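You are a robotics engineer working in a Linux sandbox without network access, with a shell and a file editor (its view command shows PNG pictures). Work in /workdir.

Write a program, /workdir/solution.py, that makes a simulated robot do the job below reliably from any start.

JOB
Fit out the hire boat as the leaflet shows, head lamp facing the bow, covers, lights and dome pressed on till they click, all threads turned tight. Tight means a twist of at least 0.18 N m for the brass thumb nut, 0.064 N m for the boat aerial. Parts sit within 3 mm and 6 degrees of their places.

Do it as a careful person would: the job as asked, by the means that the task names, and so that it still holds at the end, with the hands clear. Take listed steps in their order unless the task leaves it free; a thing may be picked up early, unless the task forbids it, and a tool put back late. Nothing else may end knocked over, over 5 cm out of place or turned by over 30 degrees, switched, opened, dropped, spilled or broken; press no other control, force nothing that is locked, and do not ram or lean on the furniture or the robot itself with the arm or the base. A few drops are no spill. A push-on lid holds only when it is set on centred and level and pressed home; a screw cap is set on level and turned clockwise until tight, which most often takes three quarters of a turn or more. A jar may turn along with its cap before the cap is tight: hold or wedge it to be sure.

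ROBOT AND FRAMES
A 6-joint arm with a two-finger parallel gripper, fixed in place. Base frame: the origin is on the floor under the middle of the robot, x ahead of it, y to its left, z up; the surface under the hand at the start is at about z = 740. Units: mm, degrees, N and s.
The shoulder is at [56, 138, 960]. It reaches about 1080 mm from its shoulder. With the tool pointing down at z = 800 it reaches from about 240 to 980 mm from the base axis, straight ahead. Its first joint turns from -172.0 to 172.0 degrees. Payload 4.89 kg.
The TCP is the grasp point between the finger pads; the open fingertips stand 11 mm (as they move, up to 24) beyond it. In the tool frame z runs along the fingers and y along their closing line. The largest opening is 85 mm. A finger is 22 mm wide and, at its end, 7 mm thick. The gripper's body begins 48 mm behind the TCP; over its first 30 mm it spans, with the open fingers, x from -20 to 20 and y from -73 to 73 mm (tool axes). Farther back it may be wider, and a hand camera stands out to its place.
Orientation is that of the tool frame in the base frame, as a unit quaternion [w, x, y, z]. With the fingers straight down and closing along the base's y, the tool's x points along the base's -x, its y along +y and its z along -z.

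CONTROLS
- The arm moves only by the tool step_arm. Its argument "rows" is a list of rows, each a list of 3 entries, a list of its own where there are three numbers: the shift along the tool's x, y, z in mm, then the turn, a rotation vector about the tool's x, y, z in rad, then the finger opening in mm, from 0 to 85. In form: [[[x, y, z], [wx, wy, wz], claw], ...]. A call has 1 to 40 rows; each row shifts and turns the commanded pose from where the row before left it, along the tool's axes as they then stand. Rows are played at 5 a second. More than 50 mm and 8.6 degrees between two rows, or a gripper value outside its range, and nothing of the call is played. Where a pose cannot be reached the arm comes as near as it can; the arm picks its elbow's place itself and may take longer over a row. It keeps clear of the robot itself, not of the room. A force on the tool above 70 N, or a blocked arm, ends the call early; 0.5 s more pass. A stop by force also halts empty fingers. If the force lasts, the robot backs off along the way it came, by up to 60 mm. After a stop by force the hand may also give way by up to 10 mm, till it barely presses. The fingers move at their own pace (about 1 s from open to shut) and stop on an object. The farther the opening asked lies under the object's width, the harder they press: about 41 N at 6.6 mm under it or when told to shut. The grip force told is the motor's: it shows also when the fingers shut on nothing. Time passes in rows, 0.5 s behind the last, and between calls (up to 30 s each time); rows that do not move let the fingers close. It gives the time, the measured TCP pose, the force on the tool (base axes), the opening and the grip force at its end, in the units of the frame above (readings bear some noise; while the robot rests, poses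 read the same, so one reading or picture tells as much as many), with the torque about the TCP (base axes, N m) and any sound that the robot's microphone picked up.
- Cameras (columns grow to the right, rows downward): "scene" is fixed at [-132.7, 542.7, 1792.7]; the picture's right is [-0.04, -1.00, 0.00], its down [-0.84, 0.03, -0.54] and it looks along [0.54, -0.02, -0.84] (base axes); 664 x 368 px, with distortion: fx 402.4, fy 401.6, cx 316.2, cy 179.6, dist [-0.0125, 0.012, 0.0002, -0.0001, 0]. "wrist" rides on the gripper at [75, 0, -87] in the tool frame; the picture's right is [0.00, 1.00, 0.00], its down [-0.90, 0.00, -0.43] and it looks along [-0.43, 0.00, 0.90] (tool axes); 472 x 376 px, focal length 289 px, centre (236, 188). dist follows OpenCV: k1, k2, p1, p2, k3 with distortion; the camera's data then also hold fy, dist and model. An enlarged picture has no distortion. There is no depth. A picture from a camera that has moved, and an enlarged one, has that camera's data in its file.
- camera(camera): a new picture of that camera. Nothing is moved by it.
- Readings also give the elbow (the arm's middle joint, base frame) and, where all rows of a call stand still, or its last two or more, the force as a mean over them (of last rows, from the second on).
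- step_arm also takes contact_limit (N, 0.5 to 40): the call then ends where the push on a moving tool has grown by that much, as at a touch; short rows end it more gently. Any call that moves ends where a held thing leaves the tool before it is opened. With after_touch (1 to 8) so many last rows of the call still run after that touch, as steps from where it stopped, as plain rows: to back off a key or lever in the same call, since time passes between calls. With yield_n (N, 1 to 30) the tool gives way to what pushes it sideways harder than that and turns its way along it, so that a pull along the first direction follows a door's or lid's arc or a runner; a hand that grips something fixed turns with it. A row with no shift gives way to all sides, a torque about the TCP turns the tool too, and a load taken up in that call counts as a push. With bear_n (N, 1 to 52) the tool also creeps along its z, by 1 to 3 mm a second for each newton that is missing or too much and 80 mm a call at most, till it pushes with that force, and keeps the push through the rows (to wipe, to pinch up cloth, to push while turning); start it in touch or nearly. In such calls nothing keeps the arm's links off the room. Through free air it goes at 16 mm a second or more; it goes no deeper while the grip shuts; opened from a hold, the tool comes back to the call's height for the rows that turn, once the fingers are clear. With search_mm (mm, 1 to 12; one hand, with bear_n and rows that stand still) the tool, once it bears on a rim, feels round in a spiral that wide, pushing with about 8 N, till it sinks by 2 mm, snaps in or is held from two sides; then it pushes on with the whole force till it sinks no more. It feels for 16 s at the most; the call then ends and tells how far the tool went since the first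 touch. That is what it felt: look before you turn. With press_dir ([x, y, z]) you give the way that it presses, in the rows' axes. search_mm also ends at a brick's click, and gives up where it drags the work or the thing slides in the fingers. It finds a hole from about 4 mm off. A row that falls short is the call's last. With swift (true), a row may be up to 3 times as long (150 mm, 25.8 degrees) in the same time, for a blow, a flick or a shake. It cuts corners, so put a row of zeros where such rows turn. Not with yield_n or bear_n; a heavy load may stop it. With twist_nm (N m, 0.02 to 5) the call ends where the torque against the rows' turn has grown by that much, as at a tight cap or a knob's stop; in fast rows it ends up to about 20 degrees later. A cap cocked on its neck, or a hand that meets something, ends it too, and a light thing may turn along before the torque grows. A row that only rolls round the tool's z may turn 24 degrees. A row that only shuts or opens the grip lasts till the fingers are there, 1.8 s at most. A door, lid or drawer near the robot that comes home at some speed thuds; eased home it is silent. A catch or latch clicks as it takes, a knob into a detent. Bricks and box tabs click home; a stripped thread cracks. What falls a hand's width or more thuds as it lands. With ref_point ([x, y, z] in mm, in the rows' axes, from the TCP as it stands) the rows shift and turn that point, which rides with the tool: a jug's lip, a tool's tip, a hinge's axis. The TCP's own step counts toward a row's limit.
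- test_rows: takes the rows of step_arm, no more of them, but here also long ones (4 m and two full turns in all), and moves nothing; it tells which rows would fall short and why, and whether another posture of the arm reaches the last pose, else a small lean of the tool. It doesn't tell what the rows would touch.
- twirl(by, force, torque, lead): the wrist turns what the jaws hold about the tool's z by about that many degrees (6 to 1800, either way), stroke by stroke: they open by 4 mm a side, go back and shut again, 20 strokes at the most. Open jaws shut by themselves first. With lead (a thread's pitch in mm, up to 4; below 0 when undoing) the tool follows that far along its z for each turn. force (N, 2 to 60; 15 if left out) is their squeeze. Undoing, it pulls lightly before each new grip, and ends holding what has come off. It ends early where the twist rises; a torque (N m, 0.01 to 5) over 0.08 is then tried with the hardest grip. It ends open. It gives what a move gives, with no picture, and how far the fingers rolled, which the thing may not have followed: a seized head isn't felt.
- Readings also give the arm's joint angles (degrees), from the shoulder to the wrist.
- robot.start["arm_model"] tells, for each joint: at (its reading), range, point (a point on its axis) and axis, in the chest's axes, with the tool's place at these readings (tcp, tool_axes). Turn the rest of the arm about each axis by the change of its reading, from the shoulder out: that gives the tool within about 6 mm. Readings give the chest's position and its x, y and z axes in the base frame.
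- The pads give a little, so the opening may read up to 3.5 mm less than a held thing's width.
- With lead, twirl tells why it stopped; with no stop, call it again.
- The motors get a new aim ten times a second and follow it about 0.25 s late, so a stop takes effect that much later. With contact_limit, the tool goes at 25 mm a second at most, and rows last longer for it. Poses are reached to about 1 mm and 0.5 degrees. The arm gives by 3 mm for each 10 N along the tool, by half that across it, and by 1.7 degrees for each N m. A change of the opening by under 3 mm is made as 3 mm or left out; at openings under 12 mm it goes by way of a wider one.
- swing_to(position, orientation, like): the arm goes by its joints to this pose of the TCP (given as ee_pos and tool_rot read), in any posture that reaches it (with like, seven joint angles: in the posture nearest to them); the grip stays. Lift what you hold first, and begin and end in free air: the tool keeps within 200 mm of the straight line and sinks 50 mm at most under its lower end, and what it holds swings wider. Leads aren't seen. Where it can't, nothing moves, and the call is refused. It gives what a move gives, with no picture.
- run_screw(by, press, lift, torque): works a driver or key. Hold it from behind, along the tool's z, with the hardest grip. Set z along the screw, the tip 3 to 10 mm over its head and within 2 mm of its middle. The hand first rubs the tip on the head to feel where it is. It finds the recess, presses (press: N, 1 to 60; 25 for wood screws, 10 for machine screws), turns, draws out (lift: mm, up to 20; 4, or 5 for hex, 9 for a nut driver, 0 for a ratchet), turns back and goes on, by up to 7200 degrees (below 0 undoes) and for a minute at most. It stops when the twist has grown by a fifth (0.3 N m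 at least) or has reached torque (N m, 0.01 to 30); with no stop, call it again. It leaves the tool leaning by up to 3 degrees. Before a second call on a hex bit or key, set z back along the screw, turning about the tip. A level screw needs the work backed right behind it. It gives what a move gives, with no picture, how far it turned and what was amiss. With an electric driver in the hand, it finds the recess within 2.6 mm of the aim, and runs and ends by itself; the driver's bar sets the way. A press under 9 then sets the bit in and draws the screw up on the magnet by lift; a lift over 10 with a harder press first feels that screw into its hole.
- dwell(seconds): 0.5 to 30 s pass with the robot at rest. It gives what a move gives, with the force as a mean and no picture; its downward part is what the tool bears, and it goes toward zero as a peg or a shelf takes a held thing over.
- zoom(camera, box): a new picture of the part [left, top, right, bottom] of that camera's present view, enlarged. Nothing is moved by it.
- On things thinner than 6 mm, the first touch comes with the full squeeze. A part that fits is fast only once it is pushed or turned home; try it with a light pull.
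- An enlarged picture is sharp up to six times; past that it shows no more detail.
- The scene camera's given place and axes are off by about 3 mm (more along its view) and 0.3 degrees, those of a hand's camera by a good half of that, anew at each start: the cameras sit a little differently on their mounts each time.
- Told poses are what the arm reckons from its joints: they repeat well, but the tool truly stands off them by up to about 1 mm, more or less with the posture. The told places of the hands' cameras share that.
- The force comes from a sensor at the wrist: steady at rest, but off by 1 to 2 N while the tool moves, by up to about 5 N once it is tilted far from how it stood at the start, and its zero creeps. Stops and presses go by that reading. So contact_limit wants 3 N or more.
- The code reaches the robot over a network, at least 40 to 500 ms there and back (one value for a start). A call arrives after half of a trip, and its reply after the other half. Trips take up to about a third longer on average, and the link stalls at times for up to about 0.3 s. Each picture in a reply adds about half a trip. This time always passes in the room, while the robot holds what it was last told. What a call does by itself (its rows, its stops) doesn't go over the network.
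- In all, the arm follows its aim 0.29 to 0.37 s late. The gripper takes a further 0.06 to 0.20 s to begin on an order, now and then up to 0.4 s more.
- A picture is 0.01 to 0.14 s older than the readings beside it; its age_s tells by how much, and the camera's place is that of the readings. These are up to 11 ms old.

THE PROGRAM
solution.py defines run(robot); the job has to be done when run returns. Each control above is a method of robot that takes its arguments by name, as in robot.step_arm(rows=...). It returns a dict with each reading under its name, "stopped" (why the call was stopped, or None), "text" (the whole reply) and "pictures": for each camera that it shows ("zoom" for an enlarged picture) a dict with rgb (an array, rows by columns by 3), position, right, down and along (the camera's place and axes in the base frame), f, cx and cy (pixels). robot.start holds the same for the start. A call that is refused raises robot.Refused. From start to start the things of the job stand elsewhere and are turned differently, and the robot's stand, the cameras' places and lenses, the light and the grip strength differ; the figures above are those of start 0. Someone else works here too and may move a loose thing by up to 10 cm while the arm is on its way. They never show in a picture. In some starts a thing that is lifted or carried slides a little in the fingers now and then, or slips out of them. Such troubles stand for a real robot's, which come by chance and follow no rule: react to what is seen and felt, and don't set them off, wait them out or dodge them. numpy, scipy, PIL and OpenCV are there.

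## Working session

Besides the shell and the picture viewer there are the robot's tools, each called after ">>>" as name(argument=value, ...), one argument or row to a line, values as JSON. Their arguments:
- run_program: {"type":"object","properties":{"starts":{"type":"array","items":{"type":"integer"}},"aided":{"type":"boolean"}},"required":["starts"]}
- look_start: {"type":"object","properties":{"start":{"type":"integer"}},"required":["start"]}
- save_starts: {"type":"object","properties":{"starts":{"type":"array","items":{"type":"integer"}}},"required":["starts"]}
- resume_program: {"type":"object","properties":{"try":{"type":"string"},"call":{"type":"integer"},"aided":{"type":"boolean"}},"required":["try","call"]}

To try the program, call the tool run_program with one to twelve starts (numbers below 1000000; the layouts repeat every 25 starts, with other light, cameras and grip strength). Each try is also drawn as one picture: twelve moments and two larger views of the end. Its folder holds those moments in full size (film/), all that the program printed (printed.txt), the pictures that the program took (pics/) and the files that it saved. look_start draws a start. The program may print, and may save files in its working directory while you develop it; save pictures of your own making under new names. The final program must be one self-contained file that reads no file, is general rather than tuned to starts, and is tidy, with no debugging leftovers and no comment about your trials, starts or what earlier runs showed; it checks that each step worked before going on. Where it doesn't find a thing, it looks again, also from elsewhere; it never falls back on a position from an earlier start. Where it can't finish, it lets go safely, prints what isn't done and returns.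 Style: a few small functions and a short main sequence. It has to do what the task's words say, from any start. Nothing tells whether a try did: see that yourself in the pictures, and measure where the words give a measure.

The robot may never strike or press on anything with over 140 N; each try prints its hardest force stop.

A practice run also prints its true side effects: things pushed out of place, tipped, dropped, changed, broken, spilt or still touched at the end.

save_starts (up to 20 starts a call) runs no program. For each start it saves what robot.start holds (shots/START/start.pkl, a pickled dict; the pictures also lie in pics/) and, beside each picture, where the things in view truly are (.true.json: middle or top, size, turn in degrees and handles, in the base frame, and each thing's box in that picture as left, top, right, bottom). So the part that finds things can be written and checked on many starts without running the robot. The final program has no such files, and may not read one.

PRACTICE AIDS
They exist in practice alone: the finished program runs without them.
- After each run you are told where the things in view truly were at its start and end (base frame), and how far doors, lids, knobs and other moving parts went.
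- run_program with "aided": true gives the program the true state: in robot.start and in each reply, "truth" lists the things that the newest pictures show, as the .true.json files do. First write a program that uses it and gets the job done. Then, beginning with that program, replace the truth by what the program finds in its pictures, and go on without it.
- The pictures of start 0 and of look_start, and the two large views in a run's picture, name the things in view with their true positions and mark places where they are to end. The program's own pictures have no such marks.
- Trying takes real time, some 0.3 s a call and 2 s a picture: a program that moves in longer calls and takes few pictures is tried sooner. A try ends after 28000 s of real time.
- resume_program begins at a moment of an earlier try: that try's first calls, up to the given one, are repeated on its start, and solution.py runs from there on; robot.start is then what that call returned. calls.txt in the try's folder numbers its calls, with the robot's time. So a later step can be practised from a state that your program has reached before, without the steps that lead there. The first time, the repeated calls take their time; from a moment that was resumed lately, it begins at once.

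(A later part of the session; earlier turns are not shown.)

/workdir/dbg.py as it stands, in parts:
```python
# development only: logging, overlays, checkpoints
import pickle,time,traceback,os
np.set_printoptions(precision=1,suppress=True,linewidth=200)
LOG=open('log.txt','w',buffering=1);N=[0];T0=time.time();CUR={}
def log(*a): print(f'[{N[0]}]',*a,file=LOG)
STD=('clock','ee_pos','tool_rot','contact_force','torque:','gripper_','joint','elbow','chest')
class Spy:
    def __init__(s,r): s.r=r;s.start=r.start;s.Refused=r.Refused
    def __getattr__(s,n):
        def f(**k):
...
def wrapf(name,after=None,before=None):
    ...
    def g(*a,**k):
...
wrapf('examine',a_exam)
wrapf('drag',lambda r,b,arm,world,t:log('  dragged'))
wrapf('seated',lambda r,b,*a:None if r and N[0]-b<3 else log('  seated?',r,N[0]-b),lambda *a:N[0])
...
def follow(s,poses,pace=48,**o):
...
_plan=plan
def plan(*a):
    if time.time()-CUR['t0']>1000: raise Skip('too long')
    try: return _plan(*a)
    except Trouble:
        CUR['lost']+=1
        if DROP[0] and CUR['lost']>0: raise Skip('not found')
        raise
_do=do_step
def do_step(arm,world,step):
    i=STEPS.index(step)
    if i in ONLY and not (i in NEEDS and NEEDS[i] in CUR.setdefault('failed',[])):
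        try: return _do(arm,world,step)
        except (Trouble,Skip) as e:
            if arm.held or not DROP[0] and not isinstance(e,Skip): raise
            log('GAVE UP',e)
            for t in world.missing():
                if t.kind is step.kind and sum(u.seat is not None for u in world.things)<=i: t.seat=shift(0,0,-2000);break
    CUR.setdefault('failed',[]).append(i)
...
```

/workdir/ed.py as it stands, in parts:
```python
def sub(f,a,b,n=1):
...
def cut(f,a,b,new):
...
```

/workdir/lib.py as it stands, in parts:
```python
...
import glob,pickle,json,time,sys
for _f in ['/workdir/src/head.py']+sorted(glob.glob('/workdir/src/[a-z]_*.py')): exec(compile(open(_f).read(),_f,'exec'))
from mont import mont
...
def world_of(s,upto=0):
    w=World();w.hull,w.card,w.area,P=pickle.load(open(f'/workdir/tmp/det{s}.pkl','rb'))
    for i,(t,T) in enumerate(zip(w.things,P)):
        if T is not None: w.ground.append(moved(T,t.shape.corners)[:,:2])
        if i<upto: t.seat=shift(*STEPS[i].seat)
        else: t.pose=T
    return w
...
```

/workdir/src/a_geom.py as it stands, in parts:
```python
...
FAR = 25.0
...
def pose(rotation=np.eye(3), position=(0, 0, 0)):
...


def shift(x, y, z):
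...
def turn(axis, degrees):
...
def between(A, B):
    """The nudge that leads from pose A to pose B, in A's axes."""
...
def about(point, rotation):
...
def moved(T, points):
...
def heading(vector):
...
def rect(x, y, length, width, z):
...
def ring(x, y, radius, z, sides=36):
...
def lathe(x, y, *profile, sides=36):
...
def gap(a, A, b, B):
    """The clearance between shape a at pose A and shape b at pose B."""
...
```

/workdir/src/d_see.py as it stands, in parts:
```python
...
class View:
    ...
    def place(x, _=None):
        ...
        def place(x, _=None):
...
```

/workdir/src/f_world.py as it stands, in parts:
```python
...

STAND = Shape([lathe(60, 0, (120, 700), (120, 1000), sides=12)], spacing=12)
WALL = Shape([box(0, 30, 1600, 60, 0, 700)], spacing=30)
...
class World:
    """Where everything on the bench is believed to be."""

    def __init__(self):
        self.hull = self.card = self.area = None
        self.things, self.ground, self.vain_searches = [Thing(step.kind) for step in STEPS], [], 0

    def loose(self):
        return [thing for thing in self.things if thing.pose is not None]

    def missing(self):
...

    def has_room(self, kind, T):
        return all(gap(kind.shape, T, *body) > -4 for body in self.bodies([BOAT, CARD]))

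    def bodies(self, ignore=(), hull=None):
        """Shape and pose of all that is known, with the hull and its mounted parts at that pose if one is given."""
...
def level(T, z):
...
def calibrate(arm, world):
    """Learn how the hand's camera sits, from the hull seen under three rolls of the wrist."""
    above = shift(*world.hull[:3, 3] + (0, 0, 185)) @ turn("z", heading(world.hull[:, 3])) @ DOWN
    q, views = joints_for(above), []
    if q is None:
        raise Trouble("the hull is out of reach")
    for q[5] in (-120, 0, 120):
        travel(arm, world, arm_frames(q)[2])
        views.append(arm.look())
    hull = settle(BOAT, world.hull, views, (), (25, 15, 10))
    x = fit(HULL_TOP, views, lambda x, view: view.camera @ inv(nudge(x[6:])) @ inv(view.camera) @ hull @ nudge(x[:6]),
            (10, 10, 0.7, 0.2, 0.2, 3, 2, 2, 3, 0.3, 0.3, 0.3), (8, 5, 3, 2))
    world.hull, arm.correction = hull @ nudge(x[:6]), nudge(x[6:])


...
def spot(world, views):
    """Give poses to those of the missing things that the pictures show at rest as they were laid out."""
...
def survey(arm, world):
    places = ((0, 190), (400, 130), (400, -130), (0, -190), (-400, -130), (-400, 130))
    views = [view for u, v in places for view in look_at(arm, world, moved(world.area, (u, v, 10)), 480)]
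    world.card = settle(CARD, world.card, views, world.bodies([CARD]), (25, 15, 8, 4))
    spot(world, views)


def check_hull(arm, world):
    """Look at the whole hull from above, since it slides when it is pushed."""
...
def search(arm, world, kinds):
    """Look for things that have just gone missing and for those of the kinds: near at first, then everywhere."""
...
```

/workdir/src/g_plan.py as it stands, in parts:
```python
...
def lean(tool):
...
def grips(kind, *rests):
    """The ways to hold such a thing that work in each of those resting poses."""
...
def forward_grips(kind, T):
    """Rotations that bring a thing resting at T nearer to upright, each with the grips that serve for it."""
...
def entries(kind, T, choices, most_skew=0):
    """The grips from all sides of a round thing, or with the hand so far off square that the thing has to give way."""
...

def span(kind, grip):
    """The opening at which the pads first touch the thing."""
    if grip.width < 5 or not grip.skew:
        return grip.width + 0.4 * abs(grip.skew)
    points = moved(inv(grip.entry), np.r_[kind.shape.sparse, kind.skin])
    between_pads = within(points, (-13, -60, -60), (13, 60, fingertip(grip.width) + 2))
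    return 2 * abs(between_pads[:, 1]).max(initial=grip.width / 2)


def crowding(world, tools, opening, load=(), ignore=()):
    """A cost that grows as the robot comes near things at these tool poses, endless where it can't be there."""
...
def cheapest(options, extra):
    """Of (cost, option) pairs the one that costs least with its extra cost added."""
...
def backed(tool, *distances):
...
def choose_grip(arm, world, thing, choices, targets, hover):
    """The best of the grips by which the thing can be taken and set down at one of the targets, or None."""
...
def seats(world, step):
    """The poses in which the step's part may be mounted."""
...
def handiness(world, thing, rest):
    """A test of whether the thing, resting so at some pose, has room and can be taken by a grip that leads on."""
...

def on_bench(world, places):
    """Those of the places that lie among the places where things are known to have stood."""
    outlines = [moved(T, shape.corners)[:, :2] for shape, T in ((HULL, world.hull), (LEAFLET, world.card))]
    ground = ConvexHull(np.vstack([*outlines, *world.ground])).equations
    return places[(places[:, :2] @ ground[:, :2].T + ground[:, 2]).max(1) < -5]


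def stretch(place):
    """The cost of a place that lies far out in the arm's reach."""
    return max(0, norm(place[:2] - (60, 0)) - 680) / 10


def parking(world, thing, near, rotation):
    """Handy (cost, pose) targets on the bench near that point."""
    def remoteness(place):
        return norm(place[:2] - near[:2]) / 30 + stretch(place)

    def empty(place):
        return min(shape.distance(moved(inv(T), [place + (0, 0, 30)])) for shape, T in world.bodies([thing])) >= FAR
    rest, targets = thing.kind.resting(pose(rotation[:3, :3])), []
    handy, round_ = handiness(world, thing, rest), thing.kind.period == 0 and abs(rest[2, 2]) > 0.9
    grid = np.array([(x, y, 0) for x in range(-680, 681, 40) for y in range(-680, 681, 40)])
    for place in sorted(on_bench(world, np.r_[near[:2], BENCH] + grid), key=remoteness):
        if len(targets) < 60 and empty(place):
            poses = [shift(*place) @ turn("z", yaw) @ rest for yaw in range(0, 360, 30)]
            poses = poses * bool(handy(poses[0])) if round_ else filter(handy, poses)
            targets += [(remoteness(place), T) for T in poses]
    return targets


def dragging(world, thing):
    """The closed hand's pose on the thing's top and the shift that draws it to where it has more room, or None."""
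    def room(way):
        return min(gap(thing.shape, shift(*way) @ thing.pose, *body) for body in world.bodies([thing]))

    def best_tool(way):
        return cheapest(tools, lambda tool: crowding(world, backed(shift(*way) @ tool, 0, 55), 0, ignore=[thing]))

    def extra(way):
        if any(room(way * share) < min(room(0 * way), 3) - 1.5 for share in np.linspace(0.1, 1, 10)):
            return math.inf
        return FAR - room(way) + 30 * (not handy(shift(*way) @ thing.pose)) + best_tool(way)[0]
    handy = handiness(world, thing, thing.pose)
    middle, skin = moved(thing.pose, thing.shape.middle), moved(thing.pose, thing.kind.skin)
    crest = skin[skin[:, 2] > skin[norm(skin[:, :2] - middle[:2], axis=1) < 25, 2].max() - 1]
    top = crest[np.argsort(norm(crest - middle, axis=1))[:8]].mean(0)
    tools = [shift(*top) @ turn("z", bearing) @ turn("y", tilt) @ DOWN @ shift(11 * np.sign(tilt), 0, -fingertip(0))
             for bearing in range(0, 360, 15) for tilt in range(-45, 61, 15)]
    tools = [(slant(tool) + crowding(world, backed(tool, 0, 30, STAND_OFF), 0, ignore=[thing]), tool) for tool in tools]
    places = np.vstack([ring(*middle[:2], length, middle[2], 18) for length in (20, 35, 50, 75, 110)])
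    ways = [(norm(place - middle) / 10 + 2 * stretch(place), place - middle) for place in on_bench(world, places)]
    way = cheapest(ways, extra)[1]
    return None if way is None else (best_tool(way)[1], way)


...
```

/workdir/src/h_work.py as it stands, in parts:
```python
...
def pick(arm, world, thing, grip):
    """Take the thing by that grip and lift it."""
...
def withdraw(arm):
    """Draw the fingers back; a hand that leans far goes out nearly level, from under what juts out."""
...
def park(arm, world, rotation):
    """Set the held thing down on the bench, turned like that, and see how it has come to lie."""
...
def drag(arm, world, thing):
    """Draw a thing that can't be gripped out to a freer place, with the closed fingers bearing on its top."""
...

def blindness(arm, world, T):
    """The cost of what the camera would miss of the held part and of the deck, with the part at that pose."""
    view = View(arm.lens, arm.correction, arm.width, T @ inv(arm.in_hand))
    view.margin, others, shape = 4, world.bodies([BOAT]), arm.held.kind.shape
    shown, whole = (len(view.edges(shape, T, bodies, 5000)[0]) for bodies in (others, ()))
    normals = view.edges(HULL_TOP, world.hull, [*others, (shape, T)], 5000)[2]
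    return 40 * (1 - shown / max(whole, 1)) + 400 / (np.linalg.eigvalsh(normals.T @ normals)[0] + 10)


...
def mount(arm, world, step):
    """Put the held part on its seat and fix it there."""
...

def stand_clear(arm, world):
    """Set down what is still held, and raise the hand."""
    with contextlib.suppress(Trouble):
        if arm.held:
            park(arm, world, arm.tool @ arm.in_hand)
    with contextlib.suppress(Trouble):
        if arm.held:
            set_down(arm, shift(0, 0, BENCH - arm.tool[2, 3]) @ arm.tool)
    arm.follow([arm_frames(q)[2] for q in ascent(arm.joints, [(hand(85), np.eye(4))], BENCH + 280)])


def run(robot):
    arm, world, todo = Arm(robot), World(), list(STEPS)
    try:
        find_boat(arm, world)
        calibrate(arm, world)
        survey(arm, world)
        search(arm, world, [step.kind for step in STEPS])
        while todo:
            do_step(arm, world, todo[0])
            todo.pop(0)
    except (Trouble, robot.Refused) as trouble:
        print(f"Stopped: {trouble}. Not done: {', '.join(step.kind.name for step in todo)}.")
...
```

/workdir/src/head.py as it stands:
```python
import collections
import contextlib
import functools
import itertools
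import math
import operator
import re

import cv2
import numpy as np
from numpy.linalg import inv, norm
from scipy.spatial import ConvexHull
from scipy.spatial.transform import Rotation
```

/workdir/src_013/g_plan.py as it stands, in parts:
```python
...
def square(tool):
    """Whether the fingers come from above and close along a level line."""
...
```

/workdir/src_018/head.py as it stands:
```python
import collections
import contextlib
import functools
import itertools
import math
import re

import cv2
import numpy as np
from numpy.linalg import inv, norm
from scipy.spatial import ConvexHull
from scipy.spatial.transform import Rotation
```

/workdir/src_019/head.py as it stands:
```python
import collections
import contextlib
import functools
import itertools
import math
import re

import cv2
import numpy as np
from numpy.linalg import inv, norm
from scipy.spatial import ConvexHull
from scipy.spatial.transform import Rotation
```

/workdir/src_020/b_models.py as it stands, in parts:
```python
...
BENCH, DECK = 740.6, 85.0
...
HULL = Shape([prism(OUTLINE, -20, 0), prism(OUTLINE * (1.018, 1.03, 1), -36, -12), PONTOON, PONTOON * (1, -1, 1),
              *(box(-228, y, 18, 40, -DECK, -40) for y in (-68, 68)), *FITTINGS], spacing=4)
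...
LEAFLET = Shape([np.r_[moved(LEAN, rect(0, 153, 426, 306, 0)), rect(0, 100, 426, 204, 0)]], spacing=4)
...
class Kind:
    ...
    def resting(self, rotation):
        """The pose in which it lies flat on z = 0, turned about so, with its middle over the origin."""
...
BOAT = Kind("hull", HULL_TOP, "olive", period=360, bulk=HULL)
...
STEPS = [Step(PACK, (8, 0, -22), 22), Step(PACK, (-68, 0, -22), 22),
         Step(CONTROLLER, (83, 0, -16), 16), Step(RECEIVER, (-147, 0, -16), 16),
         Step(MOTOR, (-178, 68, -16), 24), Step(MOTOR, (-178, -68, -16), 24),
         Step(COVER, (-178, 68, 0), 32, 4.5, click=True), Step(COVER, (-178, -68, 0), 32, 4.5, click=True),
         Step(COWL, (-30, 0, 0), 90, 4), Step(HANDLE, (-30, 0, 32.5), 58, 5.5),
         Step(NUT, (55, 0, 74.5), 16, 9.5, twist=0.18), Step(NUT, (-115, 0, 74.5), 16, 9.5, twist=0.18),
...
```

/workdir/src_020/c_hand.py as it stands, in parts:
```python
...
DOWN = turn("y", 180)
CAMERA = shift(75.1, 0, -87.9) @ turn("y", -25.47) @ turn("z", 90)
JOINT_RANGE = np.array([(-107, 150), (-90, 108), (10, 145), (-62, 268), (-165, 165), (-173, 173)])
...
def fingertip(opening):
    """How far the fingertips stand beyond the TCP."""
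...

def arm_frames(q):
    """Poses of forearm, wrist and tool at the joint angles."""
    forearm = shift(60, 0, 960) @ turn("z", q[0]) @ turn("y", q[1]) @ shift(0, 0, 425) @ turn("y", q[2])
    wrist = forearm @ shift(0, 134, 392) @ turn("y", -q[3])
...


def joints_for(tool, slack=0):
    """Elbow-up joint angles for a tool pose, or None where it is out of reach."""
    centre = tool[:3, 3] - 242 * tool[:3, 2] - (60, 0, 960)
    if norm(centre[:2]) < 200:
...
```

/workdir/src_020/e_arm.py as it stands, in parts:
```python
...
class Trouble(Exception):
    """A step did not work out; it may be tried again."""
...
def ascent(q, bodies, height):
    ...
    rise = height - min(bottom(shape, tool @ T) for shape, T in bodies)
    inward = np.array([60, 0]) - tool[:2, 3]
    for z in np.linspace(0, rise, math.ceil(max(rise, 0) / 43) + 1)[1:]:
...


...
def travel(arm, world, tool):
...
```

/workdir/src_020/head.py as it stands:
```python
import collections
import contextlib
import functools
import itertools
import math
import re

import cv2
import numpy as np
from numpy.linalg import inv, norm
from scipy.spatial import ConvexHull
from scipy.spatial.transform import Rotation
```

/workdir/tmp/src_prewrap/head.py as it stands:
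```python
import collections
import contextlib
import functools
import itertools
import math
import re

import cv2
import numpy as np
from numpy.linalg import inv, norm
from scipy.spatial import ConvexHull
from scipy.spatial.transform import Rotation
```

```bash
cd /workdir; python3 - <<'E'
from ed import *
sub('src/head.py','import contextlib\n','import contextlib\nimport copy\n')
sub('c','''CAMERA = shift''','''SHOULDER = np.array([60, 0, 960])
CAMERA = shift''')
sub('c',"forearm = shift(60, 0, 960) @","forearm = shift(*SHOULDER) @")
sub('c',"tool[:3, 2] - (60, 0, 960)","tool[:3, 2] - SHOULDER")
sub('c','''def arm_frames(q):''','''def stretch(place):
    """How far out the place lies from the axis that the arm turns about."""
    return norm(place[:2] - SHOULDER[:2])


def arm_frames(q):''')
sub('e',"inward = np.array([60, 0]) - tool[:2, 3]","inward = SHOULDER[:2] - tool[:2, 3]")
sub('f',"lathe(60, 0, (120, 700)","lathe(*SHOULDER[:2], (120, 700)")
# world
sub('f','''    """Where everything on the bench is believed to be."""
''','''    """Where everything on the bench is believed to be, and the shift by which the hull is yet to be towed."""
''')
sub('f',"""        self.hull = self.card = self.area = None
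""","""        self.hull = self.card = self.area = None
        self.tow = np.zeros(3)
""")
sub('f','''    def has_room(self''','''    def towed(self):
        later = copy.copy(self)
        later.hull = shift(*self.tow) @ self.hull
        return later

    def has_room(self''')
sub('f',"""    above = shift(*world.hull[:3, 3] + (0, 0, 185)) @ turn("z", heading(world.hull[:, 3])) @ DOWN
    q, views = joints_for(above), []
""","""    place = SHOULDER + (world.hull[:3, 3] - SHOULDER) * min(1, 800 / stretch(world.hull[:3, 3]))
    q, views = joints_for(shift(*place[:2], BENCH + DECK + 185) @ turn("z", heading(place)) @ DOWN), []
""")
sub('f',"""(25, 15, 8, 4))
    spot(world, views)
""","""(25, 15, 8, 4))
    world.ground += [moved(T, shape.corners)[:, :2] for shape, T in ((HULL, world.hull), (LEAFLET, world.card))]
    spot(world, views)
""")
# plan
cut('g','def on_bench','def parking','''def on_bench(world, places, margin=5):
    """Those of the places that lie among the places where things are known to have stood, by that margin."""
    ground = ConvexHull(np.vstack(world.ground)).equations
    return places[(places[:, :2] @ ground[:, :2].T + ground[:, 2]).max(1) < -margin]


def strain(place):
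    """The cost of a place that lies far out in the arm's reach."""
    return max(0, stretch(place) - 680) / 10


''')
sub('g',"/ 30 + stretch(place)","/ 30 + strain(place)")
sub('g',"2 * stretch(place), place","2 * strain(place), place")
sub('g','''    """Handy (cost, pose) targets on the bench near that point."""
''','''    """Targets (cost, pose) on the bench near that point that are handy once the hull has been towed."""
''')
sub('g',"for shape, T in world.bodies([thing])) >= FAR\n    rest, targets = thing.kind.resting(pose(rotation[:3, :3])), []\n    handy, round_ = handiness(world, thing, rest)",
"for shape, T in bodies) >= FAR\n    rest, targets = thing.kind.resting(pose(rotation[:3, :3])), []\n    bodies = [*world.bodies([thing]), (HULL, world.towed().hull)]\n    handy, round_ = handiness(world.towed(), thing, rest)")
sub('g','''def span(kind, grip):''','''def hauling_grips(world, thing):
    """The grips that lift the thing as it lies; the longer it is, the less they may lean or be off square."""
    def can_swing(grip):
        swung = T @ grip.entry @ inv(grip.tool)
        return small or not grip.skew or all(gap(thing.shape, swung, *body) > 2 for body in world.bodies([thing]))
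    kind, T, small, long = thing.kind, thing.pose, thing.shape.radius < 25, thing.shape.radius > 120
    choices = [grip for grip in grips(kind, T) if not long or lean(T @ grip.tool) < 16]
    return list(filter(can_swing, entries(kind, T, choices, 90 if small else 0 if long else 30)))


def span(kind, grip):''')
cut('g','def plan(',None,'''def parking_grip(arm, world, thing, choices, rotation):
    targets = parking(world, thing, thing.pose[:3, 3], rotation) if choices else []
    return choose_grip(arm, world, thing, choices, targets, 30)


def plan(arm, world, step):
    """A part for the step, a grip (None if there is none), and the rotation to park it with (None to mount it)."""
    kind, things = step.kind, [thing for thing in world.loose() if thing.kind is step.kind]
    if not things:
        raise Trouble("it can't be found")
    for thing in sorted(things, key=lambda thing: -round(thing.pose[2, 2])):
        for rotation, choices in forward_grips(kind, thing.pose):
            choices = entries(kind, thing.pose, choices)
            if thing.pose[2, 2] > 0.9:
                grip, rotation = choose_grip(arm, world, thing, choices, seats(world, step), step.entry + 25), None
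            else:
                grip = parking_grip(arm, world, thing, choices, rotation)
            if grip:
                return thing, grip, rotation
    for thing in things:
        grip = parking_grip(arm, world, thing, hauling_grips(world, thing), thing.pose)
        if grip:
            return thing, grip, thing.pose
    return things[0], None, None


def overreach(hull):
    """How much too far out the farthest seat lies with the hull at that pose; threads need the hand upright."""
    return max(stretch(moved(hull, step.seat)) - (865 if step.twist else 895) for step in STEPS)


def in_the_way(world, way):
    """The loose things that the hull would come near if it were shifted so."""
    lane = [shift(*way * share) @ world.hull for share in (0.25, 0.5, 0.75, 1)]
    return [thing for thing in world.loose() if min(gap(thing.shape, thing.pose, HULL, T) for T in lane) < 20]


def towing(world):
    """The shift that brings the hull's seats within reach with the least ado; none if they are, or if none does."""
    def extra(way):
        hull = shift(*way) @ world.hull
        borne_up = len(on_bench(world, moved(hull, rect(0, 0, 280, 140, 0)))) == 4
        if not borne_up or gap(HULL, hull, LEAFLET, world.card) < 20:
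            return math.inf
        return 8 * len(in_the_way(world, way))
    ways = [way for length in range(30, 300, 15) for way in ring(0, 0, length, 0, 48)
            if overreach(shift(*way) @ world.hull) < -20] if overreach(world.hull) > 0 else []
    way = cheapest([(norm(way) / 10, way) for way in ways], extra)[1]
    return np.zeros(3) if way is None else way
''')
# work
sub('h','''def blindness(''','''def tow(arm, world):
    """Draw the hull along by the wall between the power packs' pockets."""
    tools = [world.hull @ shift(-30, 0, fingertip(5) - 15) @ turn("z", yaw) @ DOWN for yaw in (90, 270)]
    tool = cheapest([(0, tool) for tool in tools], lambda tool: crowding(world, backed(tool, 30, 60), 30))[1]
    if tool is None:
        raise Trouble("it is out of reach")
    arm.opening = 30
    travel(arm, world, *backed(tool, 60))
    if not arm.follow([tool], pace=4, contact_limit=5):
        arm.grip(0)
        if 1 < arm.width < 9:
            arm.follow([shift(*world.tow) @ tool], pace=5, contact_limit=25)
            world.hull = level(arm.tool @ inv(tool) @ world.hull, BENCH + DECK)
        arm.grip(30)
    withdraw(arm)


def blindness(''')
cut('h','def do_step','def stand_clear','''def move_aside(arm, world, thing, grip, rotation):
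    """Park the thing by that grip, turned like that, or drag it where there is no grip."""
    if grip is None:
        drag(arm, world, thing)
    else:
        pick(arm, world, thing, grip)
        park(arm, world, rotation)


def bring_hull_near(arm, world):
    """Whether the hull needs no towing; else move a thing out of its way or, with the way clear, tow it."""
    search(arm, world, [])
    world.tow = towing(world)
    if not world.tow.any():
        return True
    thing = next(iter(in_the_way(world, world.tow)), None)
    if thing:
        grip = parking_grip(arm, world, thing, hauling_grips(world, thing), thing.pose)
        move_aside(arm, world, thing, grip, thing.pose)
    else:
        tow(arm, world)
    return False


def fit_part(arm, world, step):
    """Whether the step's part could be mounted; else it is brought nearer, upright or out of a tight spot."""
    search(arm, world, [step.kind])
    thing, grip, rotation = plan(arm, world, step)
    if grip is None or rotation is not None:
        move_aside(arm, world, thing, grip, rotation)
        return False
    pick(arm, world, thing, grip)
    mount(arm, world, step)
    return True


def persist(arm, world, name, work, *details):
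    """Repeat the work, each time with the hand empty and the hull located, till it tells that it is done."""
    troubles, mounted = collections.Counter(), world.mounted()
    for _ in range(20):
        try:
            if arm.held:
                park(arm, world, arm.tool @ arm.in_hand)
            check_hull(arm, world)
            if work(arm, world, *details):
                return
        except (Trouble, arm.robot.Refused) as trouble:
            print(f"{name}: {trouble}")
            troubles[str(trouble)] += 1
            if max(troubles.values()) > 5 or world.mounted() != mounted:
                raise
    raise Trouble("too many tries")


''')
sub('h','''        while todo:
            do_step(arm, world, todo[0])
''','''        persist(arm, world, BOAT.name, bring_hull_near)
        while todo:
            persist(arm, world, todo[0].kind.name, fit_part, todo[0])
''')
# tools
sub('lib.py',"    for i,(t,T) in enumerate(zip(w.things,P)):","    w.ground+=[moved(T,sh.corners)[:,:2] for sh,T in((HULL,w.hull),(LEAFLET,w.card))]\n    for i,(t,T) in enumerate(zip(w.things,P)):")
sub('dbg.py',"import pickle,time,traceback,os\n","""import pickle,time,traceback,os
_persist=persist
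def do_step(arm,world,step): return _persist(arm,world,step.kind.name,fit_part,step)
def persist(arm,world,name,work,*d):
    if d: return do_step(arm,world,*d)
    os.makedirs('ck',exist_ok=True);pickle.dump((arm.correction,arm.opening,world.hull,world.card,world.area,world.ground,[(t.pose,t.seat,t.last_seen) for t in world.things]),open('ck/tow.pkl','wb'));log('== step tow begins after call',N[0],'overreach',round(overreach(world.hull)))
    return _persist(arm,world,name,work)
""")
sub('dbg.py',"wrapf('drag',","wrapf('towing',lambda r,b,w:r.any() and log('  towing',r,[t.kind.name for t in in_the_way(w,r)]))\nwrapf('tow',lambda r,b,arm,w:log('  towed',between(b,w.hull)),lambda arm,w:w.hull)\nwrapf('move_aside',None,lambda arm,w,t,g,r:log('  aside',t.kind.name,g and f'lean {lean(t.pose@g.entry):.0f} skew {g.skew}'))\nwrapf('drag',")
E
awk 'length>120 {print FILENAME":"FNR": "$0}' src/*.py; python3 - <<'E'
from lib import *
print([round(overreach(world_of(s).hull)) for s in range(23)])
E
(python3 p1.py 20 13 14 0 1 2 3 4 5 > tmp/o1 2>&1 & python3 p1.py 22 17 6 7 8 9 10 11 > tmp/o2 2>&1; wait); cat tmp/o1 tmp/o2 | sed 's/| cover t0[^|]*//g;s/|hopper t[34] sk0 o20[^|]*//g'
```

```text
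[-156, -149, -124, -93, -169, -108, -265, -127, -40, -120, -74, -149, -192, -88, -251, -119, -112, -215, -207, -205, -127, -88, -122]
20 r pack H t15 sk30 o39/0 4s d240|cowl drag [-19.7   -3.47   0.  ]| light U t60 sk0 o20/1 0s d0| light H t105 sk30 o32/0 4s d297| light U t60 sk0 o20/1 0s d0
13 r pack t15 sk0 o20/0 0s|roller t15 sk0 o20/0 0s|ceiver H t30 sk0 o20/0 2s d394|cowl drag [-11.97 -32.89   0.  ]| light U t60 sk0 o20/1 0s d233| light H t90 sk30 o33/1 4s d274| light U t60 sk0 o20/1 0s d40|dome t15 sk15 o20/1 5s
14  cover t0 sk75 o20/3 1s|cowl drag [-30.31  17.5    0.  ]| light U t60 sk0 o20/1 0s d40| light U t60 sk0 o20/1 0s d40
0  cover t0 sk75 o20/3 1s|cowl t0 sk0 o12/3 0s| light H t90 sk0 o20/0 3s d202| light U t60 sk0 o20/1 0s d0| light H t105 sk0 o20/0 2s d242| light U t60 sk0 o20/1 0s d0|dome H t30 sk0 o20/1 6s d330
1 ceiver H t30 sk0 o20/0 2s d342|cowl drag [-22.5  -26.81   0.  ]| light H t90 sk0 o12/3 4s d156| light U t60 sk0 o20/1 0s d40| light H t90 sk0 o20/1 7s d312| light U t60 sk0 o20/1 0s d0
2  cover t0 sk75 o20/3 1s|d lamp t15 sk0 o20/0 0s| light U t60 sk0 o20/1 0s d89| light H t90 sk0 o20/0 1s d14| light U t60 sk0 o20/1 0s d0
3 r pack H t45 sk0 o15/0 2s d482|ceiver t15 sk0 o20/0 1s|hopper H t30 sk0 o20/0 4s d312|d lamp t15 sk0 o20/1 1s| light U t60 sk0 o20/1 0s d57| light H t90 sk45 o36/1 4s d14| light U t60 sk0 o20/1 0s d40
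4 r pack t15 sk0 o20/0 1s|roller t0 sk0 o7/8 1s|cowl t0 sk0 o12/4 0s|d lamp t15 sk0 o20/0 0s| light H t105 sk0 o20/0 3s d267| light U t60 sk0 o20/1 0s d0| light H t90 sk0 o7/8 3s d104| light U t60 sk0 o20/1 0s d0
5 r pack t15 sk0 o20/0 0s|ceiver H t0 sk0 o12/5 4s d200|cowl drag [-30.31 -17.5    0.  ]|mb nut H t15 sk45 o20/1 20s d312| light H t120 sk45 o35/1 4s d344| light U t60 sk0 o20/1 0s d0| light H t90 sk0 o20/0 3s d265| light U t60 sk0 o20/1 0s d0|dome t15 sk0 o20/0 11s
22 r pack t15 sk0 o20/0 1s|ceiver H t0 sk0 o20/0 3s d144|cowl drag [-11.97 -32.89   0.  ]|handle t0 sk0 o7/9 1s|mb nut H t15 sk165 o20/1 3s d291| light U t60 sk0 o20/2 0s d283| light H t90 sk0 o20/0 3s d14| light U t60 sk0 o20/1 0s d40|dome H t45 sk0 o20/1 1s d360
17  cover t0 sk75 o20/3 0s|cowl t0 sk0 o7/8 1s| light U t60 sk0 o20/1 0s d57| light H t90 sk75 o34/1 12s d45| light U t60 sk0 o20/1 1s d0
6  cover t0 sk135 o20/3 1s|cowl t15 sk0 o12/4 1s|d lamp t15 sk0 o20/0 0s| light H t90 sk0 o20/0 4s d177| light U t60 sk0 o20/1 0s d40| light H t90 sk0 o20/0 4s d119| light U t60 sk0 o20/1 0s d40
7  motor t15 sk60 o20/0 0s|handle t0 sk0 o20/4 0s| light U t60 sk0 o20/1 0s d40| light U t60 sk0 o20/1 0s d57
8 r pack t15 sk0 o20/0 1s|ceiver H t30 sk0 o20/0 3s d362|cowl drag [  0. -35.   0.]| light H t105 sk0 o20/0 1s d294| light U t60 sk0 o20/1 0s d0| light U t60 sk0 o20/1 0s d57|dome t15 sk0 o20/0 4s
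9 r pack t0 sk0 o7/7 2s|r pack H t30 sk0 o15/0 3s d322| motor t15 sk45 o20/0 5s|cowl drag [-12.86 -15.32   0.  ]| light U t60 sk0 o20/1 0s d160| light U t60 sk0 o20/1 0s d0
10  motor t15 sk45 o20/0 2s| light H t105 sk0 o20/0 1s d257| light U t60 sk0 o20/1 0s d0| light H t90 sk0 o20/0 3s d210| light U t60 sk0 o20/1 0s d0
11 power pack drag [-95.26 -55.     0.  ]|r pack t15 sk0 o20/0 0s|cowl drag [-11.97 -32.89   0.  ]| light H t90 sk0 o20/0 3s d75| light U t60 sk0 o20/1 0s d40| light U t60 sk0 o20/1 0s d0|dome t15 sk15 o20/0 5s
```

```bash
cd /workdir && ls && wc -l src/*.py && ls runs | tail -30
```

```text
base0.py
build.sh
c1.py
c2.py
c3.py
c4.py
c5.py
c6.py
c7.py
dbg.py
dev.py
e1.py
e2.py
e3.py
e4.py
ed.py
lg.sh
lib.py
m1.py
m2.py
m3.py
m4.py
m5.py
m6.py
meas.py
mfit.py
mfit2.py
mk.sh
mont.py
p1.py
p2.py
p3.py
p4.py
pics
runs
shots
sm.sh
solution.py
sq.py
src
src_013
src_016
src_017
src_018
src_019
src_020
st.py
start0
t1.py
t2.py
t3.py
t4.py
t5.py
t6.py
t7.py
t8.py
t9.py
tmp
u1.py
u2.py
u3.py
u4.py
u5.py
u6.py
u7.py
u8.py
v1.py
w1.py
w2.py
w3.py
w4.py
w5.py
w6.py
w7.py
w8.py
x1.py
y1.py
y10.py
y11.py
y12.py
y13.py
y14.py
y15.py
y16.py
y17.py
y18.py
y19.py
y2.py
y20.py
y3.py
y4.py
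y5.py
y6.py
y7.py
y8.py
y9.py
  174 src/a_geom.py
  168 src/b_models.py
   64 src/c_hand.py
  297 src/d_see.py
  147 src/e_arm.py
  215 src/f_world.py
  303 src/g_plan.py
  380 src/h_work.py
   16 src/head.py
 1764 total
018_start83
018_start84
018_start85
018_start86
019_start101
019_start102
019_start103
019_start105
019_start106
019_start107
019_start109
019_start111
019_start75
019_start79
019_start83
019_start85
020_start12
020_start13
020_start14
020_start15
020_start16
020_start17
020_start18
020_start19
020_start20
020_start21
020_start22
020_start23
022_start23
023_start19
```

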